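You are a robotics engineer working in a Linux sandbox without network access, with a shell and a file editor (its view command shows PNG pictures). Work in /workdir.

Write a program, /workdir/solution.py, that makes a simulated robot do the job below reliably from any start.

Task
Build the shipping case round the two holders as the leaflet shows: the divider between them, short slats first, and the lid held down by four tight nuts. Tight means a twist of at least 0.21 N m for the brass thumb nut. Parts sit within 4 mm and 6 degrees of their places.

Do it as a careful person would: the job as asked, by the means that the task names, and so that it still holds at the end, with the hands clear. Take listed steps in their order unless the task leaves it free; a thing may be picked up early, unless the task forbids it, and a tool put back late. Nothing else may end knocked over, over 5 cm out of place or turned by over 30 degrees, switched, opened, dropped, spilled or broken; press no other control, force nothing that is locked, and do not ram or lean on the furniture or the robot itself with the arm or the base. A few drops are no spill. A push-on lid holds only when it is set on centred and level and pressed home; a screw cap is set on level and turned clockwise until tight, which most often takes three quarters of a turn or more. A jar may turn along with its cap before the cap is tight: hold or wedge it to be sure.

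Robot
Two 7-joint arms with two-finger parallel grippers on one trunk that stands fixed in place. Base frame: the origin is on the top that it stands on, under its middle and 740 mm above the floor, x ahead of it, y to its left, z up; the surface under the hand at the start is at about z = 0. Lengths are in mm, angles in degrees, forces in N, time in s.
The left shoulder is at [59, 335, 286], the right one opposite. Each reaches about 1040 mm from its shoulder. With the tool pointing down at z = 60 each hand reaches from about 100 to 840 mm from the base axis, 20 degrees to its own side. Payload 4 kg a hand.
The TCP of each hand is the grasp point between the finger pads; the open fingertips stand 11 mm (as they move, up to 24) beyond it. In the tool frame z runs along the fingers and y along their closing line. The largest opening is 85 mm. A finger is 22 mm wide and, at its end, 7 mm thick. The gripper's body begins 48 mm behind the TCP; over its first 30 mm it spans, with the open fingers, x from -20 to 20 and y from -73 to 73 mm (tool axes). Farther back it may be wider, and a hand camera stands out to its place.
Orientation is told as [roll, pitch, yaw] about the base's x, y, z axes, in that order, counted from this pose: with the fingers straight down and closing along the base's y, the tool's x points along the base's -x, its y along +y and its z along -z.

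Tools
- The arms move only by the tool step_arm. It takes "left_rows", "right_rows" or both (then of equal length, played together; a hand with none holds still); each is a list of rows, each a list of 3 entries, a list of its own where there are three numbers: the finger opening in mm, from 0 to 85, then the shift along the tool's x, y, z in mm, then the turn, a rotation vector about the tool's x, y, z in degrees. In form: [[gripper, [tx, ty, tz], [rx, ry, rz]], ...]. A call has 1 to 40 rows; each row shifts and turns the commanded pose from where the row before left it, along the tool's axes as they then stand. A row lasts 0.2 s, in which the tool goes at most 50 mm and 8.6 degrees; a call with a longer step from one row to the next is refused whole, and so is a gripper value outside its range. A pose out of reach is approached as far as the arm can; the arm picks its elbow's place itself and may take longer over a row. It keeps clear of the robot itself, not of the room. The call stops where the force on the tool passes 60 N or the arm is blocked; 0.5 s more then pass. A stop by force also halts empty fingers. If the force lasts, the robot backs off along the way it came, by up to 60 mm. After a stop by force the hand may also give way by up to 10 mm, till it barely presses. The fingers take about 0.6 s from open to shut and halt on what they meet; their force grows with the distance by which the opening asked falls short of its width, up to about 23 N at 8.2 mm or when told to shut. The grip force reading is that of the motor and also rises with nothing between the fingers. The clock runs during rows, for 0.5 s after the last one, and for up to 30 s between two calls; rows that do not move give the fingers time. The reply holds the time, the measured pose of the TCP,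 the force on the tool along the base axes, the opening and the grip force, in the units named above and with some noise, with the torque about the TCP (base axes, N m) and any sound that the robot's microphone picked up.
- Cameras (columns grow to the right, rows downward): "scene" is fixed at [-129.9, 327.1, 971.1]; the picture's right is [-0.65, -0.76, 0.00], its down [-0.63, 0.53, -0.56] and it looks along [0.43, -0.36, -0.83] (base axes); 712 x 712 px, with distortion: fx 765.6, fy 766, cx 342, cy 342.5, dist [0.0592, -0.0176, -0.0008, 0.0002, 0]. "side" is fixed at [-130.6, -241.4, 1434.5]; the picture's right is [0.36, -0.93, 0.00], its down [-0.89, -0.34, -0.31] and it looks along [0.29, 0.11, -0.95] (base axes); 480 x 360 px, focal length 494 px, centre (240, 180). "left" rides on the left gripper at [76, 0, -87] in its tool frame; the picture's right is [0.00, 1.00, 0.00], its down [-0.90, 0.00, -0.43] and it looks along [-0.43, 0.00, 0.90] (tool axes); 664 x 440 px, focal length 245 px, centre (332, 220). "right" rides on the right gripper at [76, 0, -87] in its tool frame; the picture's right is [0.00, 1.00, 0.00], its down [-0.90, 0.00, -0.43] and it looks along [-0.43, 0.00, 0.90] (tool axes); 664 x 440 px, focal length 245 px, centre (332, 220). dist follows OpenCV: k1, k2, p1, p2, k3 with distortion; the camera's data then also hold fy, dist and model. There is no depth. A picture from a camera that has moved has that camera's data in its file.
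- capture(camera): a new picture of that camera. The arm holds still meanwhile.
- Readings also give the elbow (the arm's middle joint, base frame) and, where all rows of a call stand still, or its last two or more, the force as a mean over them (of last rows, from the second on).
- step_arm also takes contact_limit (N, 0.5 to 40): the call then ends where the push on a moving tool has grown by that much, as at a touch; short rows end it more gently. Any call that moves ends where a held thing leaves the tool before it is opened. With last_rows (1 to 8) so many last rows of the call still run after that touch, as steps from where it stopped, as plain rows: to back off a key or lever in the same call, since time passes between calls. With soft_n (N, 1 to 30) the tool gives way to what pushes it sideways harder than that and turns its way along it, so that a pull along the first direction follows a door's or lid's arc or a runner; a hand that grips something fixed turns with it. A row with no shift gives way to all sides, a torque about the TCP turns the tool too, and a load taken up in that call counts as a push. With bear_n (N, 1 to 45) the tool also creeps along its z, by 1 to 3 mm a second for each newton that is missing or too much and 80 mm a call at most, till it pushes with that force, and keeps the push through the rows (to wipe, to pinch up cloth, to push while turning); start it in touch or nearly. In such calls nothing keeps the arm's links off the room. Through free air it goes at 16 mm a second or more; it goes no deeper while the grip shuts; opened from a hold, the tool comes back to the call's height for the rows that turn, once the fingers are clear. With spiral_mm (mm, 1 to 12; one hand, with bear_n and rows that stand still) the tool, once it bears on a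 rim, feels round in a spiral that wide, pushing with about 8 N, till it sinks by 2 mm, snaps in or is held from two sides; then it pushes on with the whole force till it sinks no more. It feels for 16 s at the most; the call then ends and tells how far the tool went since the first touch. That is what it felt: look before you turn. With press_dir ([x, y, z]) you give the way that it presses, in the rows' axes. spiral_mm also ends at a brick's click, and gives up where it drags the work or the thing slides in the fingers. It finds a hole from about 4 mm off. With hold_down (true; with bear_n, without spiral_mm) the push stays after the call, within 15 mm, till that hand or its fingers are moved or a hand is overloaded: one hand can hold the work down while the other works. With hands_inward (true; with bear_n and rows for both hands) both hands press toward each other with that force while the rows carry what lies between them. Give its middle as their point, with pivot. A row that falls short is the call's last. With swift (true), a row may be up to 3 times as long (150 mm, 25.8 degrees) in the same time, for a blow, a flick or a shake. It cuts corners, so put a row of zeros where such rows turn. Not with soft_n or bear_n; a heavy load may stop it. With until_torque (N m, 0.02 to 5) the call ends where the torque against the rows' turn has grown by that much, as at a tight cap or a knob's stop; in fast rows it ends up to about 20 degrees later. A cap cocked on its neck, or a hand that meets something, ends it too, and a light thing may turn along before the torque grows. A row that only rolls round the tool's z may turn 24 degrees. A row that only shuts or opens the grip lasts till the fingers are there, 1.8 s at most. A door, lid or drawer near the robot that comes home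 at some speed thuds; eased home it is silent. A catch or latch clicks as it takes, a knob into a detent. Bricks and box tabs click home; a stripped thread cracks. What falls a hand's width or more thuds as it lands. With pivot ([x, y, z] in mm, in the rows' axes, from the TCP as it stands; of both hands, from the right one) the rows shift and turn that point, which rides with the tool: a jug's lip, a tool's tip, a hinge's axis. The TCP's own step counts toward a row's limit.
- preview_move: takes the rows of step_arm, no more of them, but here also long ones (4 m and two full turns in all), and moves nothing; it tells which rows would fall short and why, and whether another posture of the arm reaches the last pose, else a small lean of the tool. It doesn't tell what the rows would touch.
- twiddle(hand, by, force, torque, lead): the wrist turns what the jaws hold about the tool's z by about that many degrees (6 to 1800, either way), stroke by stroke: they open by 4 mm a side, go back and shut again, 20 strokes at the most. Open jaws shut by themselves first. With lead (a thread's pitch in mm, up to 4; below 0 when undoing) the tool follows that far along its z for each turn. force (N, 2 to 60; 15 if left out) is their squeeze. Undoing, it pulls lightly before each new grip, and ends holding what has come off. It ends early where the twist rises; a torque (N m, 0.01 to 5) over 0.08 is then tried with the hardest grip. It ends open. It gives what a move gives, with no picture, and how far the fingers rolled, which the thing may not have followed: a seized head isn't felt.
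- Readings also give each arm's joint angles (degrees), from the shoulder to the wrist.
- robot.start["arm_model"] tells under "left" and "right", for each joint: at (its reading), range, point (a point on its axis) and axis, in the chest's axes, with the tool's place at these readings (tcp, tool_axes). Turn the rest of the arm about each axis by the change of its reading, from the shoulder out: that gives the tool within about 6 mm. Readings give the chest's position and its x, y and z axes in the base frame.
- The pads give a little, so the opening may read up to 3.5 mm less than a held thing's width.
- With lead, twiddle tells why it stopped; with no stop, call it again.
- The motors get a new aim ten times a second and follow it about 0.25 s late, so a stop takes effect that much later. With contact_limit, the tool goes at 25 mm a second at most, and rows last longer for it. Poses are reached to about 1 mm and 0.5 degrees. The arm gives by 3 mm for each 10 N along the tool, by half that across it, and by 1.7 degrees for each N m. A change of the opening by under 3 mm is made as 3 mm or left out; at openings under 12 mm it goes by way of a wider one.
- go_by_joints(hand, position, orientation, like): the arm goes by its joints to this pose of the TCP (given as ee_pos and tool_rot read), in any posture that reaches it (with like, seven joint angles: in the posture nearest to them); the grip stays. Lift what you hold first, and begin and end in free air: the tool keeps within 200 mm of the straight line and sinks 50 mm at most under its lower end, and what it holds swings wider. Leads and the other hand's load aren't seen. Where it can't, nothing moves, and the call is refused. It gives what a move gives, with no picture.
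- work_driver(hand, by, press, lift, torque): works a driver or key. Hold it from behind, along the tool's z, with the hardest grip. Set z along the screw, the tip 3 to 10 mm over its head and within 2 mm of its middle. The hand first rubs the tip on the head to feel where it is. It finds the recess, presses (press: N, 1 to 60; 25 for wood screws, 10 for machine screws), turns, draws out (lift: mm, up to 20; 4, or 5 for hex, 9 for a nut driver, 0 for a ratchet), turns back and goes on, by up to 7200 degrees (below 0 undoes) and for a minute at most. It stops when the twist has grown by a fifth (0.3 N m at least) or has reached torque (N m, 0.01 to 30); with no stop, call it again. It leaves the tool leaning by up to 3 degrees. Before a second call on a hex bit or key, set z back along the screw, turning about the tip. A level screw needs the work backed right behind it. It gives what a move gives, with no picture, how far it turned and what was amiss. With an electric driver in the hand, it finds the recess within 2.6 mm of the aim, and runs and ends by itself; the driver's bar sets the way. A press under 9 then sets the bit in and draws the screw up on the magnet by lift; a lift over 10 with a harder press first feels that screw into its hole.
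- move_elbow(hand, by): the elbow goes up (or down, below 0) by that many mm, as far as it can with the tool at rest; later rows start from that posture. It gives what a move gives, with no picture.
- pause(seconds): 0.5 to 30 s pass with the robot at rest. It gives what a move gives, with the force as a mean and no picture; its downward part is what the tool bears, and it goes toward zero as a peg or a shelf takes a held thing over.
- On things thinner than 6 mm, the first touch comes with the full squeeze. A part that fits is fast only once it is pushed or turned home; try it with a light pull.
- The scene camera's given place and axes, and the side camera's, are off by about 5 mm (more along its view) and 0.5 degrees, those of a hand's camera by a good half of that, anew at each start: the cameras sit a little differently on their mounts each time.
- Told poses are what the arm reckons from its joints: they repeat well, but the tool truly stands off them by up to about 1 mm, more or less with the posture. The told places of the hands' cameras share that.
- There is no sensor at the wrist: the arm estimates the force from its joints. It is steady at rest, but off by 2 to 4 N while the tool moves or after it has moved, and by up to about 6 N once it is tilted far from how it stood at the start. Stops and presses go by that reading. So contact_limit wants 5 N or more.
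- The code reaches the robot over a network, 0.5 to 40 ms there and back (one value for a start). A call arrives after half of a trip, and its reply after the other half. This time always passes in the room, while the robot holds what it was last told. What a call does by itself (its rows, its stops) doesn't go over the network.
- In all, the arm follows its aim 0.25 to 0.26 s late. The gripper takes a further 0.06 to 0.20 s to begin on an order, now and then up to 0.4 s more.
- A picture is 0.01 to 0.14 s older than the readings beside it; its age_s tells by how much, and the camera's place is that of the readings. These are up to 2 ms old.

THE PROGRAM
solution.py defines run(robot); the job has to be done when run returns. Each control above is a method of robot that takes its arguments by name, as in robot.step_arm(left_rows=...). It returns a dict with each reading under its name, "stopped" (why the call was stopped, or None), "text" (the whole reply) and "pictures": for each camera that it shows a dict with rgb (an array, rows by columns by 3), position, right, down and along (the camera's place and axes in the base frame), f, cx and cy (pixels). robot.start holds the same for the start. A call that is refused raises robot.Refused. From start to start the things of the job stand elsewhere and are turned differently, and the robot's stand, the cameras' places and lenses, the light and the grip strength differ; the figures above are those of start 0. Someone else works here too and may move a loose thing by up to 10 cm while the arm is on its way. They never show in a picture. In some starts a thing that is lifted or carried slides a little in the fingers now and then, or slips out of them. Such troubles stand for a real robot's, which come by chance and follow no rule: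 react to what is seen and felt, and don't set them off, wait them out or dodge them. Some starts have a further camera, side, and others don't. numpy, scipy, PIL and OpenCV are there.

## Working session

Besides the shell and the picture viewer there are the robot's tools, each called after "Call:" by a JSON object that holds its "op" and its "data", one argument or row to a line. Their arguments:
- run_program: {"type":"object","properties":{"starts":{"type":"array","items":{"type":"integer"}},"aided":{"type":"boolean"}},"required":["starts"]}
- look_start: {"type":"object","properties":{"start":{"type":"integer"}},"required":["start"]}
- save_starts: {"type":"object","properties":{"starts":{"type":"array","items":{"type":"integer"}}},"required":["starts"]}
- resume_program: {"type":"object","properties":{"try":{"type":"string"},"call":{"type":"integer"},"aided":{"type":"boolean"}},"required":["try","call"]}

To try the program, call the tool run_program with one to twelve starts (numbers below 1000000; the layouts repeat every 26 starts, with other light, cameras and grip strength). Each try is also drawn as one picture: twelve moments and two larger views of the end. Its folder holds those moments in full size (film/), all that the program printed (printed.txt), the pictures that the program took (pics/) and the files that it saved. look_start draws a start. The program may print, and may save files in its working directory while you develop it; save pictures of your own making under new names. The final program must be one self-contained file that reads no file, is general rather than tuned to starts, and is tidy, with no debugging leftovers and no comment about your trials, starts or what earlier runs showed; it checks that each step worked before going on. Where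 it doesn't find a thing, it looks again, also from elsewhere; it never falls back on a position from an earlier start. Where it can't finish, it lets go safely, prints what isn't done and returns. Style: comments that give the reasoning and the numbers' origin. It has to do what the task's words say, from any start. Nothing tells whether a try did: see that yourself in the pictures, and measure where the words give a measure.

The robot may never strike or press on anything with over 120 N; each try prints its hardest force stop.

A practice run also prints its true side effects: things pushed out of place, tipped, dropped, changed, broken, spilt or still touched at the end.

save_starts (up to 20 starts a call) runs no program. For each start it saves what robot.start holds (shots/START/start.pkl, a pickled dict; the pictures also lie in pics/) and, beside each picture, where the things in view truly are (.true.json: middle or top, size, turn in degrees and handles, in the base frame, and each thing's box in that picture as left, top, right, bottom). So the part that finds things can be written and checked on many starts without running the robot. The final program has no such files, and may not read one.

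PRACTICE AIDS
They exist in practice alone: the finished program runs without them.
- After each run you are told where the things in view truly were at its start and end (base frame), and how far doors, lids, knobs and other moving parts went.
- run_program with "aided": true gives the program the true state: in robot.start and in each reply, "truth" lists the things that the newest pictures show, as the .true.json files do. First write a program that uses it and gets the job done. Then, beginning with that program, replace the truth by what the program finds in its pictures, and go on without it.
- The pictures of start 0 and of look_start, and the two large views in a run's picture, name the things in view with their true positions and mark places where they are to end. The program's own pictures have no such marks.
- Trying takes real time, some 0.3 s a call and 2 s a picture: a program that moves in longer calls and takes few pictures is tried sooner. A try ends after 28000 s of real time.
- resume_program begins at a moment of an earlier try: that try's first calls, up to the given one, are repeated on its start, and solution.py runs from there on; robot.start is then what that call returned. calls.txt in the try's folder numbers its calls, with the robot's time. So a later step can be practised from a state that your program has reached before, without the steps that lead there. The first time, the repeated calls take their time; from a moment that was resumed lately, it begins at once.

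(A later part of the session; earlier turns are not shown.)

Call:
{"op": "run_program", "data": {
  "starts": [196,197,198,199,200,201,202,203,204,205,206,207]
}}

```text
start 196: the program ran to its end; ended at 1674 s after 1206 calls; force stops 0; side effects: none; picture: runs/070_start196/film.png
truly, at the start (base frame, mm): case floor middle [395.0, 84.0, 99.0], turned -90.0 degrees; short slat middle [252.0, -98.0, 14.0], turned -10.0 degrees; short slat middle [252.0, -144.0, 14.0], turned 0.0 degrees; long slat middle [300.0, 275.0, 14.0], turned 0.0 degrees; long slat middle [275.0, 326.0, 14.0], turned -6.0 degrees; short slat middle [311.0, -190.0, 14.0], turned 3.0 degrees; short slat middle [255.0, -246.0, 14.0], turned 7.0 degrees; long slat middle [300.0, 373.0, 14.0], turned 0.0 degrees; long slat middle [300.0, 422.0, 14.0], turned 0.0 degrees; short slat middle [213.0, -302.0, 14.0], turned 3.0 degrees; short slat middle [309.0, -398.0, 14.0], turned 26.0 degrees; long slat middle [214.0, 474.0, 14.0], turned 2.0 degrees; long slat middle [225.0, 548.0, 14.0], turned 13.0 degrees; waxed holder middle [417.0, -100.0, 79.0], turned -96.0 degrees; waxed holder middle [484.0, -248.0, 79.0], turned -85.0 degrees; card divider middle [460.0, 359.0, 76.0], turned -78.0 degrees
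truly, at the end (base frame, mm): case floor middle [394.0, 85.0, 99.0], turned -90.0 degrees; short slat middle [393.0, 189.0, 79.0], turned 180.0 degrees; short slat middle [393.0, -17.0, 79.0], turned 0.0 degrees; long slat middle [456.0, 86.0, 52.0], turned 90.0 degrees; long slat middle [331.0, 85.0, 52.0], turned 90.0 degrees; short slat middle [393.0, -18.0, 25.0], turned 0.0 degrees; short slat middle [394.0, 188.0, 25.0], turned 180.0 degrees; long slat middle [456.0, 86.0, 106.0], turned 89.0 degrees; long slat middle [332.0, 87.0, 106.0], turned 89.0 degrees; short slat middle [394.0, 188.0, 133.0], turned 179.0 degrees; short slat middle [393.0, -17.0, 133.0], turned 0.0 degrees; long slat middle [456.0, 86.0, 160.0], turned 90.0 degrees; long slat middle [331.0, 87.0, 160.0], turned 90.0 degrees; waxed holder middle [394.0, 38.0, 91.0], turned -90.0 degrees; waxed holder middle [392.0, 133.0, 91.0], turned -90.0 degrees; card divider middle [393.0, 85.0, 82.0], turned 0.0 degrees
Looking again: the divider slipped out of the fingers.
The divider stands 0.3 mm from the middle.
A nut stands fast at 0.42 N m, -0.6 mm from its seat.
A nut stands fast at 0.41 N m, -0.5 mm from its seat.
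A nut stands fast at 0.47 N m, -0.6 mm from its seat.
A nut stands fast at 0.38 N m, -0.3 mm from its seat.
A nut stands fast at 0.43 N m, -0.6 mm from its seat.
A nut stands fast at 0.49 N m, -0.9 mm from its seat.
A nut stands fast at 0.32 N m, -0.0 mm from its seat.
The case is built and its four nuts are tight.

start 197: the program ran to its end; ended at 1703 s after 1254 calls; force stops 0; side effects: none; picture: runs/070_start197/film.png
truly, at the start (base frame, mm): case floor middle [405.0, -110.0, 99.0], turned -90.0 degrees; short slat middle [248.0, -299.0, 14.0], turned 7.0 degrees; short slat middle [254.0, -348.0, 14.0], turned 1.0 degrees; long slat middle [286.0, 72.0, 14.0], turned -7.0 degrees; long slat middle [264.0, 125.0, 14.0], turned 2.0 degrees; short slat middle [227.0, -387.0, 14.0], turned 3.0 degrees; short slat middle [294.0, -447.0, 14.0], turned 6.0 degrees; long slat middle [224.0, 185.0, 14.0], turned -1.0 degrees; long slat middle [275.0, 231.0, 14.0], turned 0.0 degrees; short slat middle [257.0, -498.0, 14.0], turned 6.0 degrees; short slat middle [252.0, -577.0, 14.0], turned 6.0 degrees; long slat middle [302.0, 278.0, 14.0], turned -4.0 degrees; long slat middle [278.0, 338.0, 14.0], turned 2.0 degrees; waxed holder middle [422.0, -321.0, 79.0], turned -11.0 degrees; waxed holder middle [532.0, -449.0, 79.0], turned -80.0 degrees; card divider middle [508.0, 164.0, 76.0], turned -101.0 degrees
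truly, at the end (base frame, mm): case floor middle [405.0, -107.0, 99.0], turned -92.0 degrees; short slat middle [408.0, -3.0, 25.0], turned -1.0 degrees; short slat middle [408.0, -5.0, 79.0], turned -2.0 degrees; long slat middle [343.0, -104.0, 52.0], turned 88.0 degrees; long slat middle [467.0, -107.0, 52.0], turned 89.0 degrees; short slat middle [401.0, -209.0, 79.0], turned -2.0 degrees; short slat middle [408.0, -4.0, 133.0], turned -2.0 degrees; long slat middle [342.0, -104.0, 106.0], turned 88.0 degrees; long slat middle [467.0, -107.0, 106.0], turned 88.0 degrees; short slat middle [403.0, -210.0, 133.0], turned -1.0 degrees; short slat middle [402.0, -209.0, 25.0], turned -2.0 degrees; long slat middle [467.0, -108.0, 160.0], turned 89.0 degrees; long slat middle [344.0, -104.0, 160.0], turned 88.0 degrees; waxed holder middle [404.0, -152.0, 91.0], turned 88.0 degrees; waxed holder middle [405.0, -60.0, 91.0], turned -92.0 degrees; card divider middle [405.0, -107.0, 82.0], turned -2.0 degrees
The divider stands 0.1 mm from the middle.
Looking again: the short slat isn't where it was.
A nut stands fast at 0.34 N m, -0.7 mm from its seat.
A nut stands fast at 0.28 N m, -0.5 mm from its seat.
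A nut stands fast at 0.50 N m, 0.0 mm from its seat.
A nut stands fast at 0.28 N m, -0.5 mm from its seat.
A nut stands fast at 0.36 N m, -0.4 mm from its seat.
A nut stands fast at 0.30 N m, -0.5 mm from its seat.
A nut stands fast at 0.32 N m, -0.6 mm from its seat.
The case is built and its four nuts are tight.

start 198: the program ran to its end; ended at 2478 s after 1622 calls; force stops 0; side effects: none; picture: runs/070_start198/film.png
truly, at the start (base frame, mm): case floor middle [399.0, -111.0, 99.0], turned -92.0 degrees; short slat middle [207.0, -272.0, 14.0], turned -11.0 degrees; short slat middle [249.0, -342.0, 14.0], turned -7.0 degrees; long slat middle [282.0, 81.0, 14.0], turned 2.0 degrees; long slat middle [267.0, 124.0, 14.0], turned 0.0 degrees; short slat middle [181.0, -393.0, 14.0], turned 5.0 degrees; short slat middle [244.0, -446.0, 14.0], turned 4.0 degrees; long slat middle [205.0, 175.0, 14.0], turned 1.0 degrees; long slat middle [293.0, 236.0, 14.0], turned -1.0 degrees; short slat middle [226.0, -497.0, 14.0], turned 4.0 degrees; short slat middle [225.0, -567.0, 14.0], turned 24.0 degrees; long slat middle [300.0, 271.0, 14.0], turned 0.0 degrees; long slat middle [348.0, 376.0, 14.0], turned -3.0 degrees; waxed holder middle [423.0, -331.0, 79.0], turned -96.0 degrees; waxed holder middle [439.0, -465.0, 79.0], turned -90.0 degrees; card divider middle [445.0, 162.0, 76.0], turned -56.0 degrees
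truly, at the end (base frame, mm): case floor middle [399.0, -110.0, 99.0], turned -92.0 degrees; short slat middle [404.0, -6.0, 79.0], turned 177.0 degrees; short slat middle [394.0, -214.0, 25.0], turned -2.0 degrees; long slat middle [461.0, -114.0, 106.0], turned 88.0 degrees; long slat middle [338.0, -108.0, 52.0], turned 88.0 degrees; short slat middle [403.0, -6.0, 133.0], turned 177.0 degrees; short slat middle [395.0, -212.0, 79.0], turned -3.0 degrees; long slat middle [460.0, -112.0, 52.0], turned 87.0 degrees; long slat middle [337.0, -106.0, 160.0], turned 88.0 degrees; short slat middle [395.0, -214.0, 133.0], turned -2.0 degrees; short slat middle [404.0, -8.0, 25.0], turned -2.0 degrees; long slat middle [462.0, -112.0, 160.0], turned 88.0 degrees; long slat middle [337.0, -107.0, 106.0], turned 87.0 degrees; waxed holder middle [402.0, -64.0, 91.0], turned -93.0 degrees; waxed holder middle [395.0, -156.0, 91.0], turned -92.0 degrees; card divider middle [399.0, -110.0, 82.0], turned -2.0 degrees
The divider stands 0.3 mm from the middle.
Looking again: the long slat slipped out of the fingers.
Looking again: the short slat isn't where it was.
A nut stands fast at 0.46 N m, 0.3 mm from its seat.
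Looking again: the nut slipped out of the fingers.
Looking again: the nut slipped out of the fingers.
A nut stands fast at 0.48 N m, 0.5 mm from its seat.
Looking again: the nut slipped out of the fingers.
A nut stands fast at 0.37 N m, 0.3 mm from its seat.
Looking again: the nut slipped out of the fingers.
Looking again: no nut can be had.
Looking again: no nut can be had.
Looking again: no nut can be had.
Looking again: no nut can be had.
Looking again: no nut can be had.
Looking again: no nut can be had.
Not done: nut, tightening of a nut, tightening of a nut, tightening of a nut.

start 199: the program ran to its end; ended at 1572 s after 1081 calls; force stops 0; side effects: none; picture: runs/070_start199/film.png
truly, at the start (base frame, mm): case floor middle [404.0, 76.0, 99.0], turned -90.0 degrees; short slat middle [261.0, -92.0, 14.0], turned 5.0 degrees; short slat middle [217.0, -147.0, 14.0], turned 8.0 degrees; long slat middle [286.0, 249.0, 14.0], turned 0.0 degrees; long slat middle [283.0, 309.0, 14.0], turned -10.0 degrees; short slat middle [245.0, -199.0, 14.0], turned -3.0 degrees; short slat middle [243.0, -251.0, 14.0], turned 0.0 degrees; long slat middle [303.0, 374.0, 14.0], turned -1.0 degrees; long slat middle [252.0, 424.0, 14.0], turned 1.0 degrees; short slat middle [265.0, -294.0, 14.0], turned -1.0 degrees; short slat middle [361.0, -376.0, 14.0], turned 28.0 degrees; long slat middle [300.0, 471.0, 14.0], turned 0.0 degrees; long slat middle [318.0, 579.0, 14.0], turned -34.0 degrees; waxed holder middle [411.0, -155.0, 79.0], turned -88.0 degrees; waxed holder middle [545.0, -276.0, 79.0], turned -66.0 degrees; card divider middle [465.0, 340.0, 76.0], turned -90.0 degrees
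truly, at the end (base frame, mm): case floor middle [403.0, 78.0, 99.0], turned -92.0 degrees; short slat middle [406.0, 180.0, 133.0], turned 178.0 degrees; short slat middle [401.0, -25.0, 25.0], turned -2.0 degrees; long slat middle [341.0, 80.0, 52.0], turned 88.0 degrees; long slat middle [466.0, 76.0, 106.0], turned 89.0 degrees; short slat middle [406.0, 181.0, 25.0], turned 178.0 degrees; short slat middle [400.0, -25.0, 79.0], turned -2.0 degrees; long slat middle [342.0, 80.0, 106.0], turned 88.0 degrees; long slat middle [465.0, 75.0, 160.0], turned 88.0 degrees; short slat middle [406.0, 180.0, 79.0], turned 178.0 degrees; short slat middle [400.0, -25.0, 133.0], turned -2.0 degrees; long slat middle [341.0, 81.0, 160.0], turned 88.0 degrees; long slat middle [465.0, 76.0, 52.0], turned -92.0 degrees; waxed holder middle [404.0, 123.0, 91.0], turned -91.0 degrees; waxed holder middle [403.0, 31.0, 91.0], turned -92.0 degrees; card divider middle [403.0, 77.0, 82.0], turned 178.0 degrees
The divider stands 0.3 mm from the middle.
Looking again: the lid isn't where it was.
A nut stands fast at 0.62 N m, 1.1 mm from its seat.
A nut stands fast at 0.51 N m, 0.8 mm from its seat.
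A nut stands fast at 0.43 N m, 0.1 mm from its seat.
A nut stands fast at 0.59 N m, 0.4 mm from its seat.
A nut stands fast at 0.47 N m, 1.5 mm from its seat.
A nut stands fast at 0.47 N m, 0.4 mm from its seat.
A nut stands fast at 0.48 N m, 0.4 mm from its seat.
The case is built and its four nuts are tight.

start 200: the program ran to its end; ended at 1559 s after 1187 calls; force stops 0; side effects: none; picture: runs/070_start200/film.png
truly, at the start (base frame, mm): case floor middle [395.0, -105.0, 99.0], turned -91.0 degrees; short slat middle [242.0, -287.0, 14.0], turned 13.0 degrees; short slat middle [245.0, -347.0, 14.0], turned -2.0 degrees; long slat middle [265.0, 73.0, 14.0], turned -7.0 degrees; long slat middle [300.0, 124.0, 14.0], turned 0.0 degrees; short slat middle [252.0, -393.0, 14.0], turned 0.0 degrees; short slat middle [196.0, -431.0, 14.0], turned -3.0 degrees; long slat middle [217.0, 175.0, 14.0], turned 0.0 degrees; long slat middle [250.0, 224.0, 14.0], turned 6.0 degrees; short slat middle [199.0, -480.0, 14.0], turned 4.0 degrees; short slat middle [244.0, -533.0, 14.0], turned 3.0 degrees; long slat middle [300.0, 276.0, 14.0], turned 3.0 degrees; long slat middle [372.0, 361.0, 14.0], turned 2.0 degrees; waxed holder middle [415.0, -328.0, 79.0], turned -114.0 degrees; waxed holder middle [475.0, -451.0, 79.0], turned -89.0 degrees; card divider middle [458.0, 94.0, 76.0], turned -92.0 degrees
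truly, at the end (base frame, mm): case floor middle [394.0, -104.0, 99.0], turned -91.0 degrees; short slat middle [398.0, 0.0, 79.0], turned 178.0 degrees; short slat middle [398.0, 0.0, 25.0], turned -1.0 degrees; long slat middle [331.0, -101.0, 52.0], turned 88.0 degrees; long slat middle [455.0, -105.0, 52.0], turned 88.0 degrees; short slat middle [392.0, -206.0, 25.0], turned -1.0 degrees; short slat middle [392.0, -206.0, 79.0], turned -1.0 degrees; long slat middle [457.0, -106.0, 160.0], turned 89.0 degrees; long slat middle [457.0, -104.0, 106.0], turned 88.0 degrees; short slat middle [392.0, -208.0, 133.0], turned -2.0 degrees; short slat middle [398.0, -1.0, 133.0], turned -2.0 degrees; long slat middle [333.0, -103.0, 106.0], turned 89.0 degrees; long slat middle [332.0, -101.0, 160.0], turned 88.0 degrees; waxed holder middle [395.0, -150.0, 91.0], turned -91.0 degrees; waxed holder middle [394.0, -56.0, 91.0], turned -92.0 degrees; card divider middle [394.0, -104.0, 82.0], turned 179.0 degrees
The divider stands 0.3 mm from the middle.
A nut stands fast at 0.48 N m, -0.6 mm from its seat.
A nut stands fast at 0.60 N m, -0.2 mm from its seat.
A nut stands fast at 0.63 N m, 0.5 mm from its seat.
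A nut stands fast at 0.69 N m, 0.1 mm from its seat.
A nut stands fast at 0.55 N m, -0.4 mm from its seat.
A nut stands fast at 0.44 N m, 0.0 mm from its seat.
A nut stands fast at 0.52 N m, 1.0 mm from its seat.
The case is built and its four nuts are tight.

start 201: the program ran to its end; ended at 1525 s after 1051 calls; force stops 0; side effects: none; picture: runs/070_start201/film.png
truly, at the start (base frame, mm): case floor middle [405.0, 90.0, 99.0], turned -90.0 degrees; short slat middle [231.0, -100.0, 14.0], turned 6.0 degrees; short slat middle [252.0, -144.0, 14.0], turned 0.0 degrees; long slat middle [284.0, 281.0, 14.0], turned -4.0 degrees; long slat middle [300.0, 324.0, 14.0], turned 0.0 degrees; short slat middle [190.0, -184.0, 14.0], turned -3.0 degrees; short slat middle [254.0, -239.0, 14.0], turned 11.0 degrees; long slat middle [276.0, 372.0, 14.0], turned 7.0 degrees; long slat middle [300.0, 422.0, 14.0], turned 0.0 degrees; short slat middle [249.0, -294.0, 14.0], turned -2.0 degrees; short slat middle [270.0, -347.0, 14.0], turned 0.0 degrees; long slat middle [280.0, 468.0, 14.0], turned 2.0 degrees; long slat middle [315.0, 534.0, 14.0], turned 6.0 degrees; waxed holder middle [407.0, -137.0, 79.0], turned -113.0 degrees; waxed holder middle [436.0, -274.0, 79.0], turned -97.0 degrees; card divider middle [473.0, 377.0, 76.0], turned -87.0 degrees
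truly, at the end (base frame, mm): case floor middle [404.0, 93.0, 99.0], turned -91.0 degrees; short slat middle [402.0, -9.0, 79.0], turned -1.0 degrees; short slat middle [404.0, 195.0, 133.0], turned 179.0 degrees; long slat middle [467.0, 92.0, 106.0], turned 89.0 degrees; long slat middle [342.0, 92.0, 52.0], turned 89.0 degrees; short slat middle [402.0, -10.0, 133.0], turned 179.0 degrees; short slat middle [406.0, 195.0, 25.0], turned 179.0 degrees; long slat middle [466.0, 93.0, 52.0], turned 90.0 degrees; long slat middle [343.0, 95.0, 106.0], turned 89.0 degrees; short slat middle [403.0, -10.0, 25.0], turned 0.0 degrees; short slat middle [405.0, 196.0, 79.0], turned 179.0 degrees; long slat middle [343.0, 95.0, 160.0], turned 89.0 degrees; long slat middle [466.0, 93.0, 160.0], turned -91.0 degrees; waxed holder middle [404.0, 139.0, 91.0], turned -90.0 degrees; waxed holder middle [404.0, 46.0, 91.0], turned -90.0 degrees; card divider middle [404.0, 93.0, 82.0], turned -1.0 degrees
The divider stands 0.0 mm from the middle.
A nut stands fast at 0.35 N m, 0.0 mm from its seat.
A nut stands fast at 0.40 N m, 0.2 mm from its seat.
A nut stands fast at 0.44 N m, 0.8 mm from its seat.
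A nut stands fast at 0.33 N m, 0.2 mm from its seat.
A nut stands fast at 0.44 N m, 1.1 mm from its seat.
A nut stands fast at 0.46 N m, 0.9 mm from its seat.
A nut stands fast at 0.52 N m, 0.7 mm from its seat.
The case is built and its four nuts are tight.

start 202: the program ran to its end; ended at 1537 s after 1142 calls; force stops 0; side effects: none; picture: runs/070_start202/film.png
truly, at the start (base frame, mm): case floor middle [399.0, -90.0, 99.0], turned -92.0 degrees; short slat middle [210.0, -307.0, 14.0], turned 1.0 degrees; short slat middle [252.0, -344.0, 14.0], turned 0.0 degrees; long slat middle [317.0, 67.0, 14.0], turned 5.0 degrees; long slat middle [239.0, 127.0, 14.0], turned -4.0 degrees; short slat middle [358.0, -400.0, 14.0], turned -2.0 degrees; short slat middle [190.0, -448.0, 14.0], turned 1.0 degrees; long slat middle [297.0, 177.0, 14.0], turned -4.0 degrees; long slat middle [252.0, 222.0, 14.0], turned 1.0 degrees; short slat middle [265.0, -497.0, 14.0], turned -2.0 degrees; short slat middle [210.0, -550.0, 14.0], turned 11.0 degrees; long slat middle [309.0, 282.0, 14.0], turned -2.0 degrees; long slat middle [261.0, 350.0, 14.0], turned 2.0 degrees; waxed holder middle [434.0, -330.0, 79.0], turned -87.0 degrees; waxed holder middle [505.0, -455.0, 79.0], turned -94.0 degrees; card divider middle [459.0, 164.0, 76.0], turned -94.0 degrees
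truly, at the end (base frame, mm): case floor middle [398.0, -90.0, 99.0], turned -92.0 degrees; short slat middle [403.0, 14.0, 79.0], turned 178.0 degrees; short slat middle [395.0, -192.0, 25.0], turned -2.0 degrees; long slat middle [336.0, -86.0, 160.0], turned -92.0 degrees; long slat middle [461.0, -92.0, 52.0], turned 88.0 degrees; short slat middle [403.0, 13.0, 25.0], turned -2.0 degrees; short slat middle [395.0, -192.0, 79.0], turned -2.0 degrees; long slat middle [460.0, -92.0, 106.0], turned 88.0 degrees; long slat middle [336.0, -88.0, 106.0], turned 88.0 degrees; short slat middle [396.0, -192.0, 133.0], turned -2.0 degrees; short slat middle [403.0, 14.0, 133.0], turned -2.0 degrees; long slat middle [336.0, -88.0, 52.0], turned 88.0 degrees; long slat middle [460.0, -92.0, 160.0], turned 88.0 degrees; waxed holder middle [399.0, -44.0, 91.0], turned -92.0 degrees; waxed holder middle [398.0, -137.0, 91.0], turned -92.0 degrees; card divider middle [398.0, -90.0, 82.0], turned 178.0 degrees
The divider stands 0.2 mm from the middle.
A nut stands fast at 0.64 N m, 0.8 mm from its seat.
A nut stands fast at 0.61 N m, 0.5 mm from its seat.
A nut stands fast at 0.70 N m, 0.4 mm from its seat.
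A nut stands fast at 0.58 N m, 0.1 mm from its seat.
A nut stands fast at 0.73 N m, 0.9 mm from its seat.
A nut stands fast at 0.64 N m, 0.6 mm from its seat.
A nut stands fast at 0.72 N m, 0.5 mm from its seat.
The case is built and its four nuts are tight.

start 203: the program ran to its end; ended at 1622 s after 1174 calls; force stops 0; side effects: none; picture: runs/070_start203/film.png
truly, at the start (base frame, mm): case floor middle [405.0, -10.0, 99.0], turned -90.0 degrees; short slat middle [212.0, -193.0, 14.0], turned -2.0 degrees; short slat middle [202.0, -255.0, 14.0], turned -1.0 degrees; long slat middle [297.0, 168.0, 14.0], turned 4.0 degrees; long slat middle [304.0, 215.0, 14.0], turned 3.0 degrees; short slat middle [244.0, -308.0, 14.0], turned 0.0 degrees; short slat middle [252.0, -342.0, 14.0], turned 0.0 degrees; long slat middle [312.0, 271.0, 14.0], turned -7.0 degrees; long slat middle [311.0, 320.0, 14.0], turned 0.0 degrees; short slat middle [240.0, -393.0, 14.0], turned -7.0 degrees; short slat middle [259.0, -489.0, 14.0], turned -4.0 degrees; long slat middle [301.0, 375.0, 14.0], turned 2.0 degrees; long slat middle [260.0, 453.0, 14.0], turned 13.0 degrees; waxed holder middle [406.0, -212.0, 79.0], turned -81.0 degrees; waxed holder middle [455.0, -333.0, 79.0], turned -78.0 degrees; card divider middle [478.0, 276.0, 76.0], turned -78.0 degrees
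truly, at the end (base frame, mm): case floor middle [404.0, -7.0, 99.0], turned -91.0 degrees; short slat middle [406.0, 96.0, 25.0], turned 179.0 degrees; short slat middle [406.0, 96.0, 79.0], turned 180.0 degrees; long slat middle [342.0, -7.0, 160.0], turned 90.0 degrees; long slat middle [466.0, -8.0, 52.0], turned 89.0 degrees; short slat middle [402.0, -111.0, 133.0], turned -1.0 degrees; short slat middle [406.0, 97.0, 133.0], turned 179.0 degrees; long slat middle [343.0, -6.0, 52.0], turned 89.0 degrees; long slat middle [465.0, -7.0, 106.0], turned 89.0 degrees; short slat middle [403.0, -109.0, 25.0], turned -1.0 degrees; short slat middle [402.0, -109.0, 79.0], turned -1.0 degrees; long slat middle [341.0, -5.0, 106.0], turned 89.0 degrees; long slat middle [467.0, -8.0, 160.0], turned 89.0 degrees; waxed holder middle [406.0, 39.0, 91.0], turned -90.0 degrees; waxed holder middle [404.0, -53.0, 91.0], turned -90.0 degrees; card divider middle [404.0, -8.0, 82.0], turned -1.0 degrees
The divider stands 0.2 mm from the middle.
A nut stands fast at 0.66 N m, 0.5 mm from its seat.
A nut stands fast at 0.54 N m, 0.2 mm from its seat.
A nut stands fast at 0.57 N m, 0.6 mm from its seat.
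A nut stands fast at 0.58 N m, 0.4 mm from its seat.
A nut stands fast at 0.38 N m, 0.5 mm from its seat.
A nut stands fast at 0.57 N m, 0.3 mm from its seat.
A nut stands fast at 0.77 N m, 0.6 mm from its seat.
The case is built and its four nuts are tight.

start 204: the program ran to its end; ended at 1552 s after 1128 calls; force stops 0; side effects: none; picture: runs/070_start204/film.png
truly, at the start (base frame, mm): case floor middle [405.0, 40.0, 99.0], turned -90.0 degrees; short slat middle [255.0, -156.0, 14.0], turned -3.0 degrees; short slat middle [238.0, -208.0, 14.0], turned 0.0 degrees; long slat middle [270.0, 225.0, 14.0], turned 7.0 degrees; long slat middle [283.0, 280.0, 14.0], turned 2.0 degrees; short slat middle [246.0, -249.0, 14.0], turned -2.0 degrees; short slat middle [271.0, -299.0, 14.0], turned -4.0 degrees; long slat middle [312.0, 336.0, 14.0], turned 0.0 degrees; long slat middle [300.0, 372.0, 14.0], turned 0.0 degrees; short slat middle [231.0, -344.0, 14.0], turned -2.0 degrees; short slat middle [225.0, -424.0, 14.0], turned 21.0 degrees; long slat middle [299.0, 418.0, 14.0], turned -1.0 degrees; long slat middle [268.0, 510.0, 14.0], turned -8.0 degrees; waxed holder middle [421.0, -173.0, 79.0], turned -74.0 degrees; waxed holder middle [422.0, -317.0, 79.0], turned -88.0 degrees; card divider middle [481.0, 317.0, 76.0], turned -108.0 degrees
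truly, at the end (base frame, mm): case floor middle [406.0, 42.0, 99.0], turned -92.0 degrees; short slat middle [410.0, 146.0, 25.0], turned 178.0 degrees; short slat middle [410.0, 146.0, 79.0], turned 178.0 degrees; long slat middle [468.0, 40.0, 52.0], turned 89.0 degrees; long slat middle [344.0, 45.0, 52.0], turned 88.0 degrees; short slat middle [402.0, -60.0, 79.0], turned -2.0 degrees; short slat middle [403.0, -61.0, 25.0], turned -2.0 degrees; long slat middle [343.0, 44.0, 106.0], turned 88.0 degrees; long slat middle [468.0, 41.0, 160.0], turned 88.0 degrees; short slat middle [410.0, 145.0, 133.0], turned 178.0 degrees; short slat middle [402.0, -60.0, 133.0], turned 178.0 degrees; long slat middle [468.0, 41.0, 106.0], turned 88.0 degrees; long slat middle [344.0, 44.0, 160.0], turned -92.0 degrees; waxed holder middle [405.0, -3.0, 91.0], turned -92.0 degrees; waxed holder middle [407.0, 89.0, 91.0], turned -91.0 degrees; card divider middle [406.0, 42.0, 82.0], turned 178.0 degrees
The divider stands 0.1 mm from the middle.
A nut stands fast at 0.49 N m, 0.2 mm from its seat.
A nut stands fast at 0.81 N m, 0.2 mm from its seat.
A nut stands fast at 0.79 N m, 0.3 mm from its seat.
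A nut stands fast at 0.66 N m, 0.1 mm from its seat.
A nut stands fast at 0.68 N m, 0.1 mm from its seat.
A nut stands fast at 0.54 N m, 0.5 mm from its seat.
A nut stands fast at 0.75 N m, 0.5 mm from its seat.
The case is built and its four nuts are tight.

start 205: the program ran to its end; ended at 1531 s after 1099 calls; force stops 0; side effects: none; picture: runs/070_start205/film.png
truly, at the start (base frame, mm): case floor middle [405.0, 90.0, 99.0], turned -90.0 degrees; short slat middle [231.0, -90.0, 14.0], turned 4.0 degrees; short slat middle [211.0, -149.0, 14.0], turned 1.0 degrees; long slat middle [258.0, 280.0, 14.0], turned 2.0 degrees; long slat middle [282.0, 337.0, 14.0], turned -2.0 degrees; short slat middle [298.0, -186.0, 14.0], turned -2.0 degrees; short slat middle [295.0, -238.0, 14.0], turned 7.0 degrees; long slat middle [300.0, 373.0, 14.0], turned 0.0 degrees; long slat middle [291.0, 419.0, 14.0], turned 6.0 degrees; short slat middle [214.0, -300.0, 14.0], turned 2.0 degrees; short slat middle [313.0, -397.0, 14.0], turned 2.0 degrees; long slat middle [282.0, 475.0, 14.0], turned 5.0 degrees; long slat middle [317.0, 560.0, 14.0], turned -10.0 degrees; waxed holder middle [422.0, -97.0, 79.0], turned -100.0 degrees; waxed holder middle [528.0, -229.0, 79.0], turned -93.0 degrees; card divider middle [453.0, 342.0, 76.0], turned -90.0 degrees
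truly, at the end (base frame, mm): case floor middle [405.0, 90.0, 99.0], turned -90.0 degrees; short slat middle [405.0, 193.0, 25.0], turned 180.0 degrees; short slat middle [404.0, -12.0, 79.0], turned -1.0 degrees; long slat middle [468.0, 90.0, 52.0], turned 90.0 degrees; long slat middle [467.0, 89.0, 160.0], turned 90.0 degrees; short slat middle [405.0, 193.0, 79.0], turned 179.0 degrees; short slat middle [405.0, -13.0, 25.0], turned 0.0 degrees; long slat middle [343.0, 90.0, 160.0], turned 90.0 degrees; long slat middle [466.0, 90.0, 106.0], turned 90.0 degrees; short slat middle [406.0, 193.0, 133.0], turned 179.0 degrees; short slat middle [404.0, -12.0, 133.0], turned 0.0 degrees; long slat middle [342.0, 90.0, 106.0], turned 90.0 degrees; long slat middle [343.0, 91.0, 52.0], turned -91.0 degrees; waxed holder middle [406.0, 44.0, 91.0], turned -90.0 degrees; waxed holder middle [405.0, 136.0, 91.0], turned -90.0 degrees; card divider middle [405.0, 90.0, 82.0], turned 0.0 degrees
The divider stands 0.3 mm from the middle.
A nut stands fast at 0.56 N m, 0.8 mm from its seat.
A nut stands fast at 0.63 N m, 0.7 mm from its seat.
A nut stands fast at 0.57 N m, 0.4 mm from its seat.
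A nut stands fast at 0.64 N m, 0.2 mm from its seat.
A nut stands fast at 0.51 N m, 1.0 mm from its seat.
A nut stands fast at 0.68 N m, 1.0 mm from its seat.
A nut stands fast at 0.68 N m, 0.6 mm from its seat.
The case is built and its four nuts are tight.

start 206: the program ran to its end; ended at 1857 s after 1317 calls; force stops 0; side effects: none; picture: runs/070_start206/film.png
truly, at the start (base frame, mm): case floor middle [399.0, -78.0, 99.0], turned -88.0 degrees; short slat middle [210.0, -279.0, 14.0], turned 2.0 degrees; short slat middle [246.0, -339.0, 14.0], turned -16.0 degrees; long slat middle [276.0, 83.0, 14.0], turned -2.0 degrees; long slat middle [227.0, 130.0, 14.0], turned -3.0 degrees; short slat middle [187.0, -400.0, 14.0], turned -4.0 degrees; short slat middle [212.0, -446.0, 14.0], turned -5.0 degrees; long slat middle [305.0, 185.0, 14.0], turned -1.0 degrees; long slat middle [314.0, 225.0, 14.0], turned 2.0 degrees; short slat middle [252.0, -491.0, 14.0], turned 0.0 degrees; short slat middle [298.0, -602.0, 14.0], turned 23.0 degrees; long slat middle [277.0, 281.0, 14.0], turned 2.0 degrees; long slat middle [319.0, 362.0, 14.0], turned -2.0 degrees; waxed holder middle [404.0, -298.0, 79.0], turned -93.0 degrees; waxed holder middle [444.0, -446.0, 79.0], turned 173.0 degrees; card divider middle [461.0, 113.0, 76.0], turned -88.0 degrees
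truly, at the end (base frame, mm): case floor middle [397.0, -77.0, 99.0], turned -89.0 degrees; short slat middle [395.0, 27.0, 79.0], turned -179.0 degrees; short slat middle [398.0, -179.0, 25.0], turned 1.0 degrees; long slat middle [336.0, -76.0, 160.0], turned -89.0 degrees; long slat middle [336.0, -77.0, 52.0], turned 90.0 degrees; short slat middle [396.0, 27.0, 133.0], turned -179.0 degrees; short slat middle [398.0, -181.0, 79.0], turned 1.0 degrees; long slat middle [459.0, -76.0, 160.0], turned 90.0 degrees; long slat middle [335.0, -76.0, 106.0], turned 91.0 degrees; short slat middle [398.0, -180.0, 133.0], turned 1.0 degrees; short slat middle [395.0, 27.0, 25.0], turned 1.0 degrees; long slat middle [459.0, -75.0, 52.0], turned 91.0 degrees; long slat middle [459.0, -75.0, 106.0], turned 91.0 degrees; waxed holder middle [397.0, -30.0, 91.0], turned -90.0 degrees; waxed holder middle [398.0, -124.0, 91.0], turned -89.0 degrees; card divider middle [398.0, -77.0, 82.0], turned 1.0 degrees
The divider stands 0.4 mm from the middle.
Looking again: the long slat slipped out of the fingers.
Looking again: the nut slipped out of the fingers.
A nut stands fast at 0.29 N m, -0.0 mm from its seat.
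A nut stands fast at 0.65 N m, 0.0 mm from its seat.
A nut stands fast at 0.58 N m, -0.2 mm from its seat.
Looking again: the nut slipped out of the fingers.
A nut stands fast at 0.56 N m, 0.2 mm from its seat.
A nut stands fast at 0.49 N m, 0.2 mm from its seat.
A nut stands fast at 0.30 N m, 0.4 mm from its seat.
A nut stands fast at 0.47 N m, -0.1 mm from its seat.
The case is built and its four nuts are tight.

start 207: the program ran to its end; ended at 1639 s after 1186 calls; force stops 0; side effects: none; picture: runs/070_start207/film.png
truly, at the start (base frame, mm): case floor middle [401.0, -115.0, 99.0], turned -91.0 degrees; short slat middle [205.0, -270.0, 14.0], turned -2.0 degrees; short slat middle [245.0, -325.0, 14.0], turned 7.0 degrees; long slat middle [328.0, 72.0, 14.0], turned 0.0 degrees; long slat middle [302.0, 115.0, 14.0], turned 4.0 degrees; short slat middle [234.0, -398.0, 14.0], turned 5.0 degrees; short slat middle [287.0, -451.0, 14.0], turned 3.0 degrees; long slat middle [219.0, 178.0, 14.0], turned 5.0 degrees; long slat middle [291.0, 228.0, 14.0], turned 1.0 degrees; short slat middle [258.0, -498.0, 14.0], turned 6.0 degrees; short slat middle [232.0, -562.0, 14.0], turned -11.0 degrees; long slat middle [300.0, 269.0, 14.0], turned -3.0 degrees; long slat middle [265.0, 351.0, 14.0], turned 161.0 degrees; waxed holder middle [407.0, -343.0, 79.0], turned -124.0 degrees; waxed holder middle [544.0, -480.0, 79.0], turned -97.0 degrees; card divider middle [469.0, 163.0, 76.0], turned -83.0 degrees
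truly, at the end (base frame, mm): case floor middle [401.0, -113.0, 99.0], turned -92.0 degrees; short slat middle [397.0, -215.0, 79.0], turned -2.0 degrees; short slat middle [406.0, -10.0, 25.0], turned -2.0 degrees; long slat middle [463.0, -115.0, 160.0], turned -92.0 degrees; long slat middle [340.0, -110.0, 52.0], turned 88.0 degrees; short slat middle [397.0, -215.0, 25.0], turned -2.0 degrees; short slat middle [406.0, -9.0, 133.0], turned -2.0 degrees; long slat middle [464.0, -115.0, 52.0], turned 87.0 degrees; long slat middle [464.0, -114.0, 106.0], turned 88.0 degrees; short slat middle [398.0, -216.0, 133.0], turned -2.0 degrees; short slat middle [406.0, -9.0, 79.0], turned -2.0 degrees; long slat middle [339.0, -110.0, 106.0], turned 87.0 degrees; long slat middle [340.0, -110.0, 160.0], turned -92.0 degrees; waxed holder middle [404.0, -67.0, 91.0], turned -93.0 degrees; waxed holder middle [400.0, -159.0, 91.0], turned -92.0 degrees; card divider middle [400.0, -113.0, 82.0], turned -2.0 degrees
The divider stands 0.7 mm from the middle.
Looking again: the long slat slipped out of the fingers.
A nut stands fast at 0.66 N m, 0.8 mm from its seat.
A nut stands fast at 0.69 N m, 0.3 mm from its seat.
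A nut stands fast at 0.97 N m, -0.4 mm from its seat.
A nut stands fast at 0.75 N m, -0.4 mm from its seat.
A nut stands fast at 0.80 N m, 0.5 mm from its seat.
A nut stands fast at 0.69 N m, 0.5 mm from its seat.
A nut stands fast at 0.69 N m, -0.3 mm from its seat.
The case is built and its four nuts are tight.
```

View /workdir/runs/070_start198/film.png

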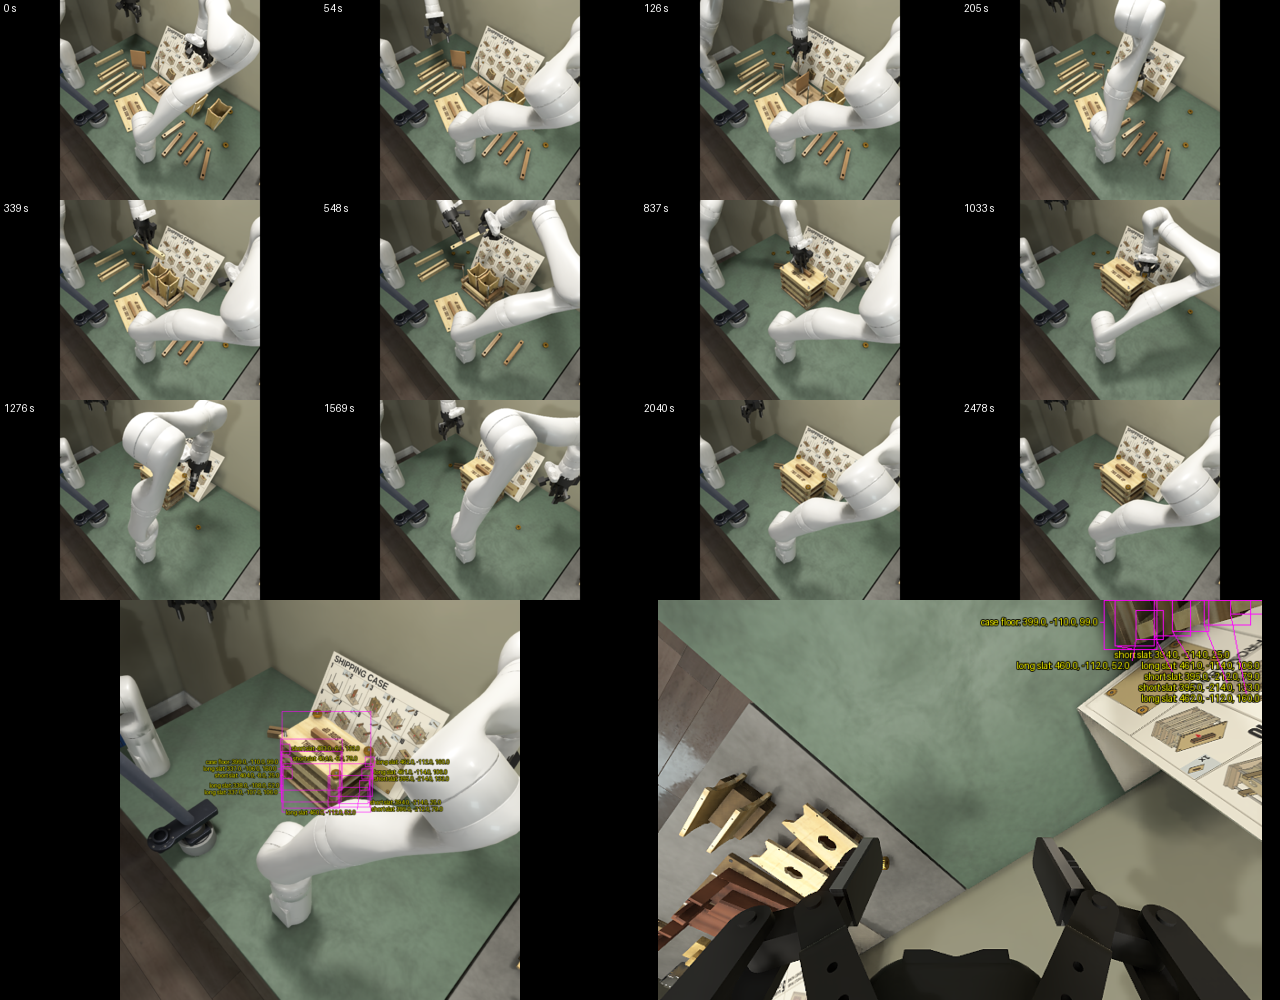

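```bash
cd /workdir && ls runs/070_start198 && cp -r runs/070_start198 keep/ && ls runs/070_start198/pics | grep png | tail -150 | tr '\n' ' '; cat tmp/mg.py; cat tmp/n1.py; cat dev/raw.py
```

```text
calls.txt
film
film.png
pics
printed.txt
solution.py
398_left.png 401_left.png 404_left.png 407_left.png 410_left.png 413_left.png 417_left.png 420_left.png 423_left.png 430_left.png 434_right.png 437_right.png 440_right.png 447_right.png 450_right.png 453_right.png 460_right.png 464_right.png 468_left.png 471_left.png 474_left.png 478_left.png 481_left.png 484_left.png 491_left.png 495_left.png 499_right.png 502_right.png 505_right.png 509_right.png 513_right.png 516_right.png 521_right.png 525_right.png 528_right.png 531_right.png 535_right.png 538_right.png 542_right.png 545_right.png 548_right.png 551_right.png 554_right.png 557_right.png 561_right.png 566_right.png 569_right.png 572_right.png 578_right.png 582_right.png 586_left.png 589_left.png 593_left.png 598_left.png 601_left.png 604_left.png 609_left.png 613_left.png 616_left.png 619_left.png 622_left.png 626_left.png 630_left.png 633_left.png 636_left.png 642_left.png 646_left.png 649_left.png 652_left.png 655_left.png 659_left.png 662_left.png 665_left.png 668_left.png 676_left.png 680_left.png 684_right.png 687_right.png 690_right.png 693_right.png 696_right.png 699_right.png 703_left.png 706_left.png 710_left.png 713_left.png 716_left.png 719_left.png 723_right.png 726_right.png 729_right.png 733_right.png 737_right.png 740_right.png 743_right.png 748_right.png 752_right.png 755_right.png 758_right.png 828_right.png 831_right.png 835_right.png 838_right.png 841_right.png 848_right.png 851_right.png 854_right.png 857_right.png 860_right.png 863_right.png 866_right.png 869_right.png 872_right.png 876_right.png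 879_right.png 882_right.png 886_left.png 889_left.png 892_left.png 899_left.png 902_left.png 905_left.png 908_left.png 911_left.png 915_left.png 918_left.png 921_left.png 924_left.png 927_left.png 930_left.png 933_left.png 937_right.png 940_right.png 943_right.png 946_right.png 949_right.png 952_right.png 955_right.png 959_right.png 962_right.png 965_right.png 968_right.png 971_right.png 975_left.png 978_left.png 981_left.png 986_left.png 989_left.png 992_left.png 995_left.png import cv2,glob,sys,numpy as np,os
d=sys.argv[1]; d=('/workdir/keep/' if os.path.isdir('/workdir/keep/'+d) else '/workdir/runs/')+d
ims=[]
for i in sys.argv[2].split(','):
    im=cv2.imread(glob.glob(d+'/pics/%03d_*.png'%int(i))[0]); im=cv2.resize(im,(531,352),interpolation=cv2.INTER_AREA); cv2.putText(im,i,(5,20),0,.6,(255,255,0),2); ims.append(im)
while len(ims)%3: ims.append(ims[0]*0)
cv2.imwrite('/workdir/tmp/o.png',np.vstack([np.hstack(ims[k:k+3]) for k in range(0,len(ims),3)]))
exec(open('/workdir/dev/raw.py').read())
def scene(run,ids,first):
    R=Raw(run); job=fake_job(0)
    lid=[i for i in R.ids if 'left' in R.files[i]][:6]; rid=[i for i in R.ids if 'right' in R.files[i]][:6]
    vs=[R.view(i) for i in rid]; job.find_case(vs)
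    vs=[R.view(i) for i in lid]; job.find_case(vs); job.find_parts(job.arms[1],vs)
    d=job.lying(DIVIDER)[0]; print('divider',fmt(d.pose))
    job.stand=[Part(STAND,shifted(d.resting(),-6*Z))]; job.loose=[]
    for st in job.steps[:-2]: job.finish(st)
    vs=[R.view(i) for i in ids]
    job.find_case(vs); job.find_parts(job.arms[1],vs)
    print('case',fmt(job.case.pose),[(NUT_SHAPES.index(p.shape),fmt(p.pose),p.support,p.astray) for p in job.loose])
    return R,job,vs,d
if __name__=='__main__':
  for run,ids in (('066_start189',[1177,1180,1183,1186,1190,1193]),('066_start189',[1196,1199,1202,1205,1208,1211]),('066_start194',[1092,1095,1098,1101,1104,1107,1110,1114,1117,1120,1123,1126]),('066_start194',[1129,1132,1135,1138,1141,1144])):
    R,job,vs,d=scene(run,ids,0)
    for p in job.loose: print('in stand frame',fmt(inverse(d.pose)@p.pose),'in case frame',fmt(inverse(job.case.pose)@p.pose))
    t0=time.time()
    try: p=job.plan(job.steps[0]); print("cost %.1f"%p.cost,p.arm.name,fmt(p.part.pose@p.grasp@DOWN),p.opening,p.tipped and NUT_SHAPES.index(p.tipped.shape),"%.1fs"%(time.time()-t0))
    except Trouble as t: print(t)
"""views from a final-build run's pictures: R=Raw('046_start142'); R.view(978)"""
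exec(open('/workdir/dev/lab.py').read().split("if __name__")[0])
import os
class Raw:
    def __init__(s,name):
        s.dir=('/workdir/keep/' if os.path.isdir('/workdir/keep/'+name) else '/workdir/runs/')+name+'/pics/'
        s.files={int(f.split('_')[0]):f[:-4] for f in os.listdir(s.dir) if f.endswith('.png') and not f.startswith('000')}
        s.ids=sorted(s.files)
        s.holder=pose(76,0,-87); s.holder[:3,:3]=Rotation.from_matrix(np.array([[0,1,0],[-.9026,0,-.4305],[-.4305,0,.9026]]).T).as_matrix()
        s.mounts={}
        for h in ('left','right'):
            s.mounts[h]=np.zeros(6)
            s.mounts[h],n=calibrate([s.view(i) for i in [i for i in s.ids if h in s.files[i]][:6]])
    def view(s,i,opening=85):
        f=s.dir+s.files[i]; pic=json.load(open(f+'.json')); pic['rgb']=cv2.imread(f+'.png')[...,::-1]
        v=View(pic,s.holder,s.mounts[s.files[i].split('_')[1]],opening); v.id=i; v.rgb=pic['rgb']; return v
def fake_job(n_done):
    job=Job.__new__(Job); job.steps=leaflet_steps(); job.case=None; job.built=[]; job.tight=[]; job.loose=[]; job.stand=[]; job.fixed=joined(); job.arms=[]
    job.tried=[]; job.setbacks=0; job.awaited=None
    for name,side in (('right',-1),('left',1)):
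        a=Arm.__new__(Arm); a.name,a.side=name,side; a.shoulder=np.array([59.,335*side,286]); a.calibrated=True; a.load=None; a.opening=85; job.arms.append(a)
    for x, y, _ in [arm.shoulder for arm in job.arms] + [(0, 0, 0)]:
        job.keep_clear_of(box((x - 50, x + 50), (y - 50, y + 50), (0, 340)))
    job.keep_clear_of(box((670, 900), (-1000, 1000), (0, 1000)))
    for st in job.steps[:n_done]: job.finish(st)
    return job
```

```bash
cd /workdir && grep -n "" runs/070_start198/calls.txt | sed -n '1,5p'; grep -n -i "left the\|slip\|thud\|stopp" runs/070_start198/calls.txt | head -40; cat tmp/callof.py; ls runs/070_start198/pics | grep png | sort -n | tail -210 | tr '\n' ' '
```

```text
1:1 2.4 s step_arm
2:2 4.3 s step_arm
3:3 5.4 s pause
4:4 5.4 s capture
5:5 7.9 s step_arm
import sys,os,glob
d='/workdir/runs/'+sys.argv[1]
ids=sorted(int(os.path.basename(f).split('_')[0]) for f in glob.glob(d+'/pics/*.png')); ids=[i for i in ids if i]
L=[l.split() for l in open(d+'/calls.txt')]; caps=[int(l[0]) for l in L if l[-1]=='capture']
m=dict(zip(ids,caps))
a,b=m[int(sys.argv[2])],m[int(sys.argv[3])]
print('; '.join(' '.join(l) for l in L[a-1:b]))
857_right.png 860_right.png 863_right.png 866_right.png 869_right.png 872_right.png 876_right.png 879_right.png 882_right.png 886_left.png 889_left.png 892_left.png 899_left.png 902_left.png 905_left.png 908_left.png 911_left.png 915_left.png 918_left.png 921_left.png 924_left.png 927_left.png 930_left.png 933_left.png 937_right.png 940_right.png 943_right.png 946_right.png 949_right.png 952_right.png 955_right.png 959_right.png 962_right.png 965_right.png 968_right.png 971_right.png 975_left.png 978_left.png 981_left.png 986_left.png 989_left.png 992_left.png 995_left.png 1001_left.png 1005_left.png 1009_right.png 1012_right.png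 1102_right.png 1105_right.png 1109_left.png 1112_left.png 1115_left.png 1122_left.png 1125_left.png 1128_left.png 1131_left.png 1134_left.png 1137_left.png 1140_left.png 1143_left.png 1147_left.png 1150_left.png 1153_left.png 1156_left.png 1159_left.png 1162_left.png 1165_left.png 1170_left.png 1173_left.png 1176_left.png 1179_left.png 1184_left.png 1188_left.png 1191_left.png 1194_left.png 1266_left.png 1269_left.png 1273_right.png 1276_right.png 1279_right.png 1288_right.png 1291_right.png 1294_right.png 1297_right.png 1300_right.png 1304_right.png 1307_right.png 1310_right.png 1313_right.png 1316_right.png 1319_right.png 1322_right.png 1326_right.png 1329_right.png 1332_right.png 1335_right.png 1338_right.png 1341_right.png 1344_right.png 1347_right.png 1350_right.png 1353_right.png 1356_right.png 1359_right.png 1364_left.png 1367_left.png 1370_left.png 1373_left.png 1376_left.png 1379_left.png 1382_left.png 1385_left.png 1388_left.png 1391_left.png 1394_left.png 1397_left.png 1400_left.png 1403_left.png 1406_left.png 1409_left.png 1412_left.png 1415_left.png 1418_left.png 1421_left.png 1424_left.png 1427_left.png 1430_left.png 1434_left.png 1438_right.png 1441_right.png 1444_right.png 1447_right.png 1450_right.png 1453_right.png 1456_right.png 1459_right.png 1462_right.png 1465_right.png 1468_right.png 1472_right.png 1475_right.png 1478_right.png 1481_right.png 1484_right.png 1487_right.png 1490_right.png 1493_right.png 1497_right.png 1500_right.png 1503_right.png 1506_right.png 1511_left.png 1514_left.png 1517_left.png 1520_left.png 1523_left.png 1526_left.png 1529_left.png 1532_left.png 1535_left.png 1538_left.png 1541_left.png 1544_left.png 1547_left.png 1550_left.png 1553_left.png 1556_left.png 1559_left.png 1562_left.png 1566_left.png 1569_left.png 1572_left.png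 1575_left.png 1578_left.png 1582_right.png 1585_right.png 1588_right.png 1591_right.png 1594_right.png 1597_right.png 1600_right.png 1603_right.png 1606_right.png 1609_right.png 1612_right.png 1615_right.png 1619_right.png 1622_right.png 1625_right.png 1628_right.png 1631_right.png 1634_right.png 1637_right.png 1641_right.png 1644_right.png 1647_right.png 1650_right.png 1653_right.png 1658_left.png 1661_left.png 1664_left.png 1667_left.png 1670_left.png 1673_left.png 1676_left.png 1679_left.png 1682_left.png 1685_left.png 1688_left.png 1691_left.png 
```

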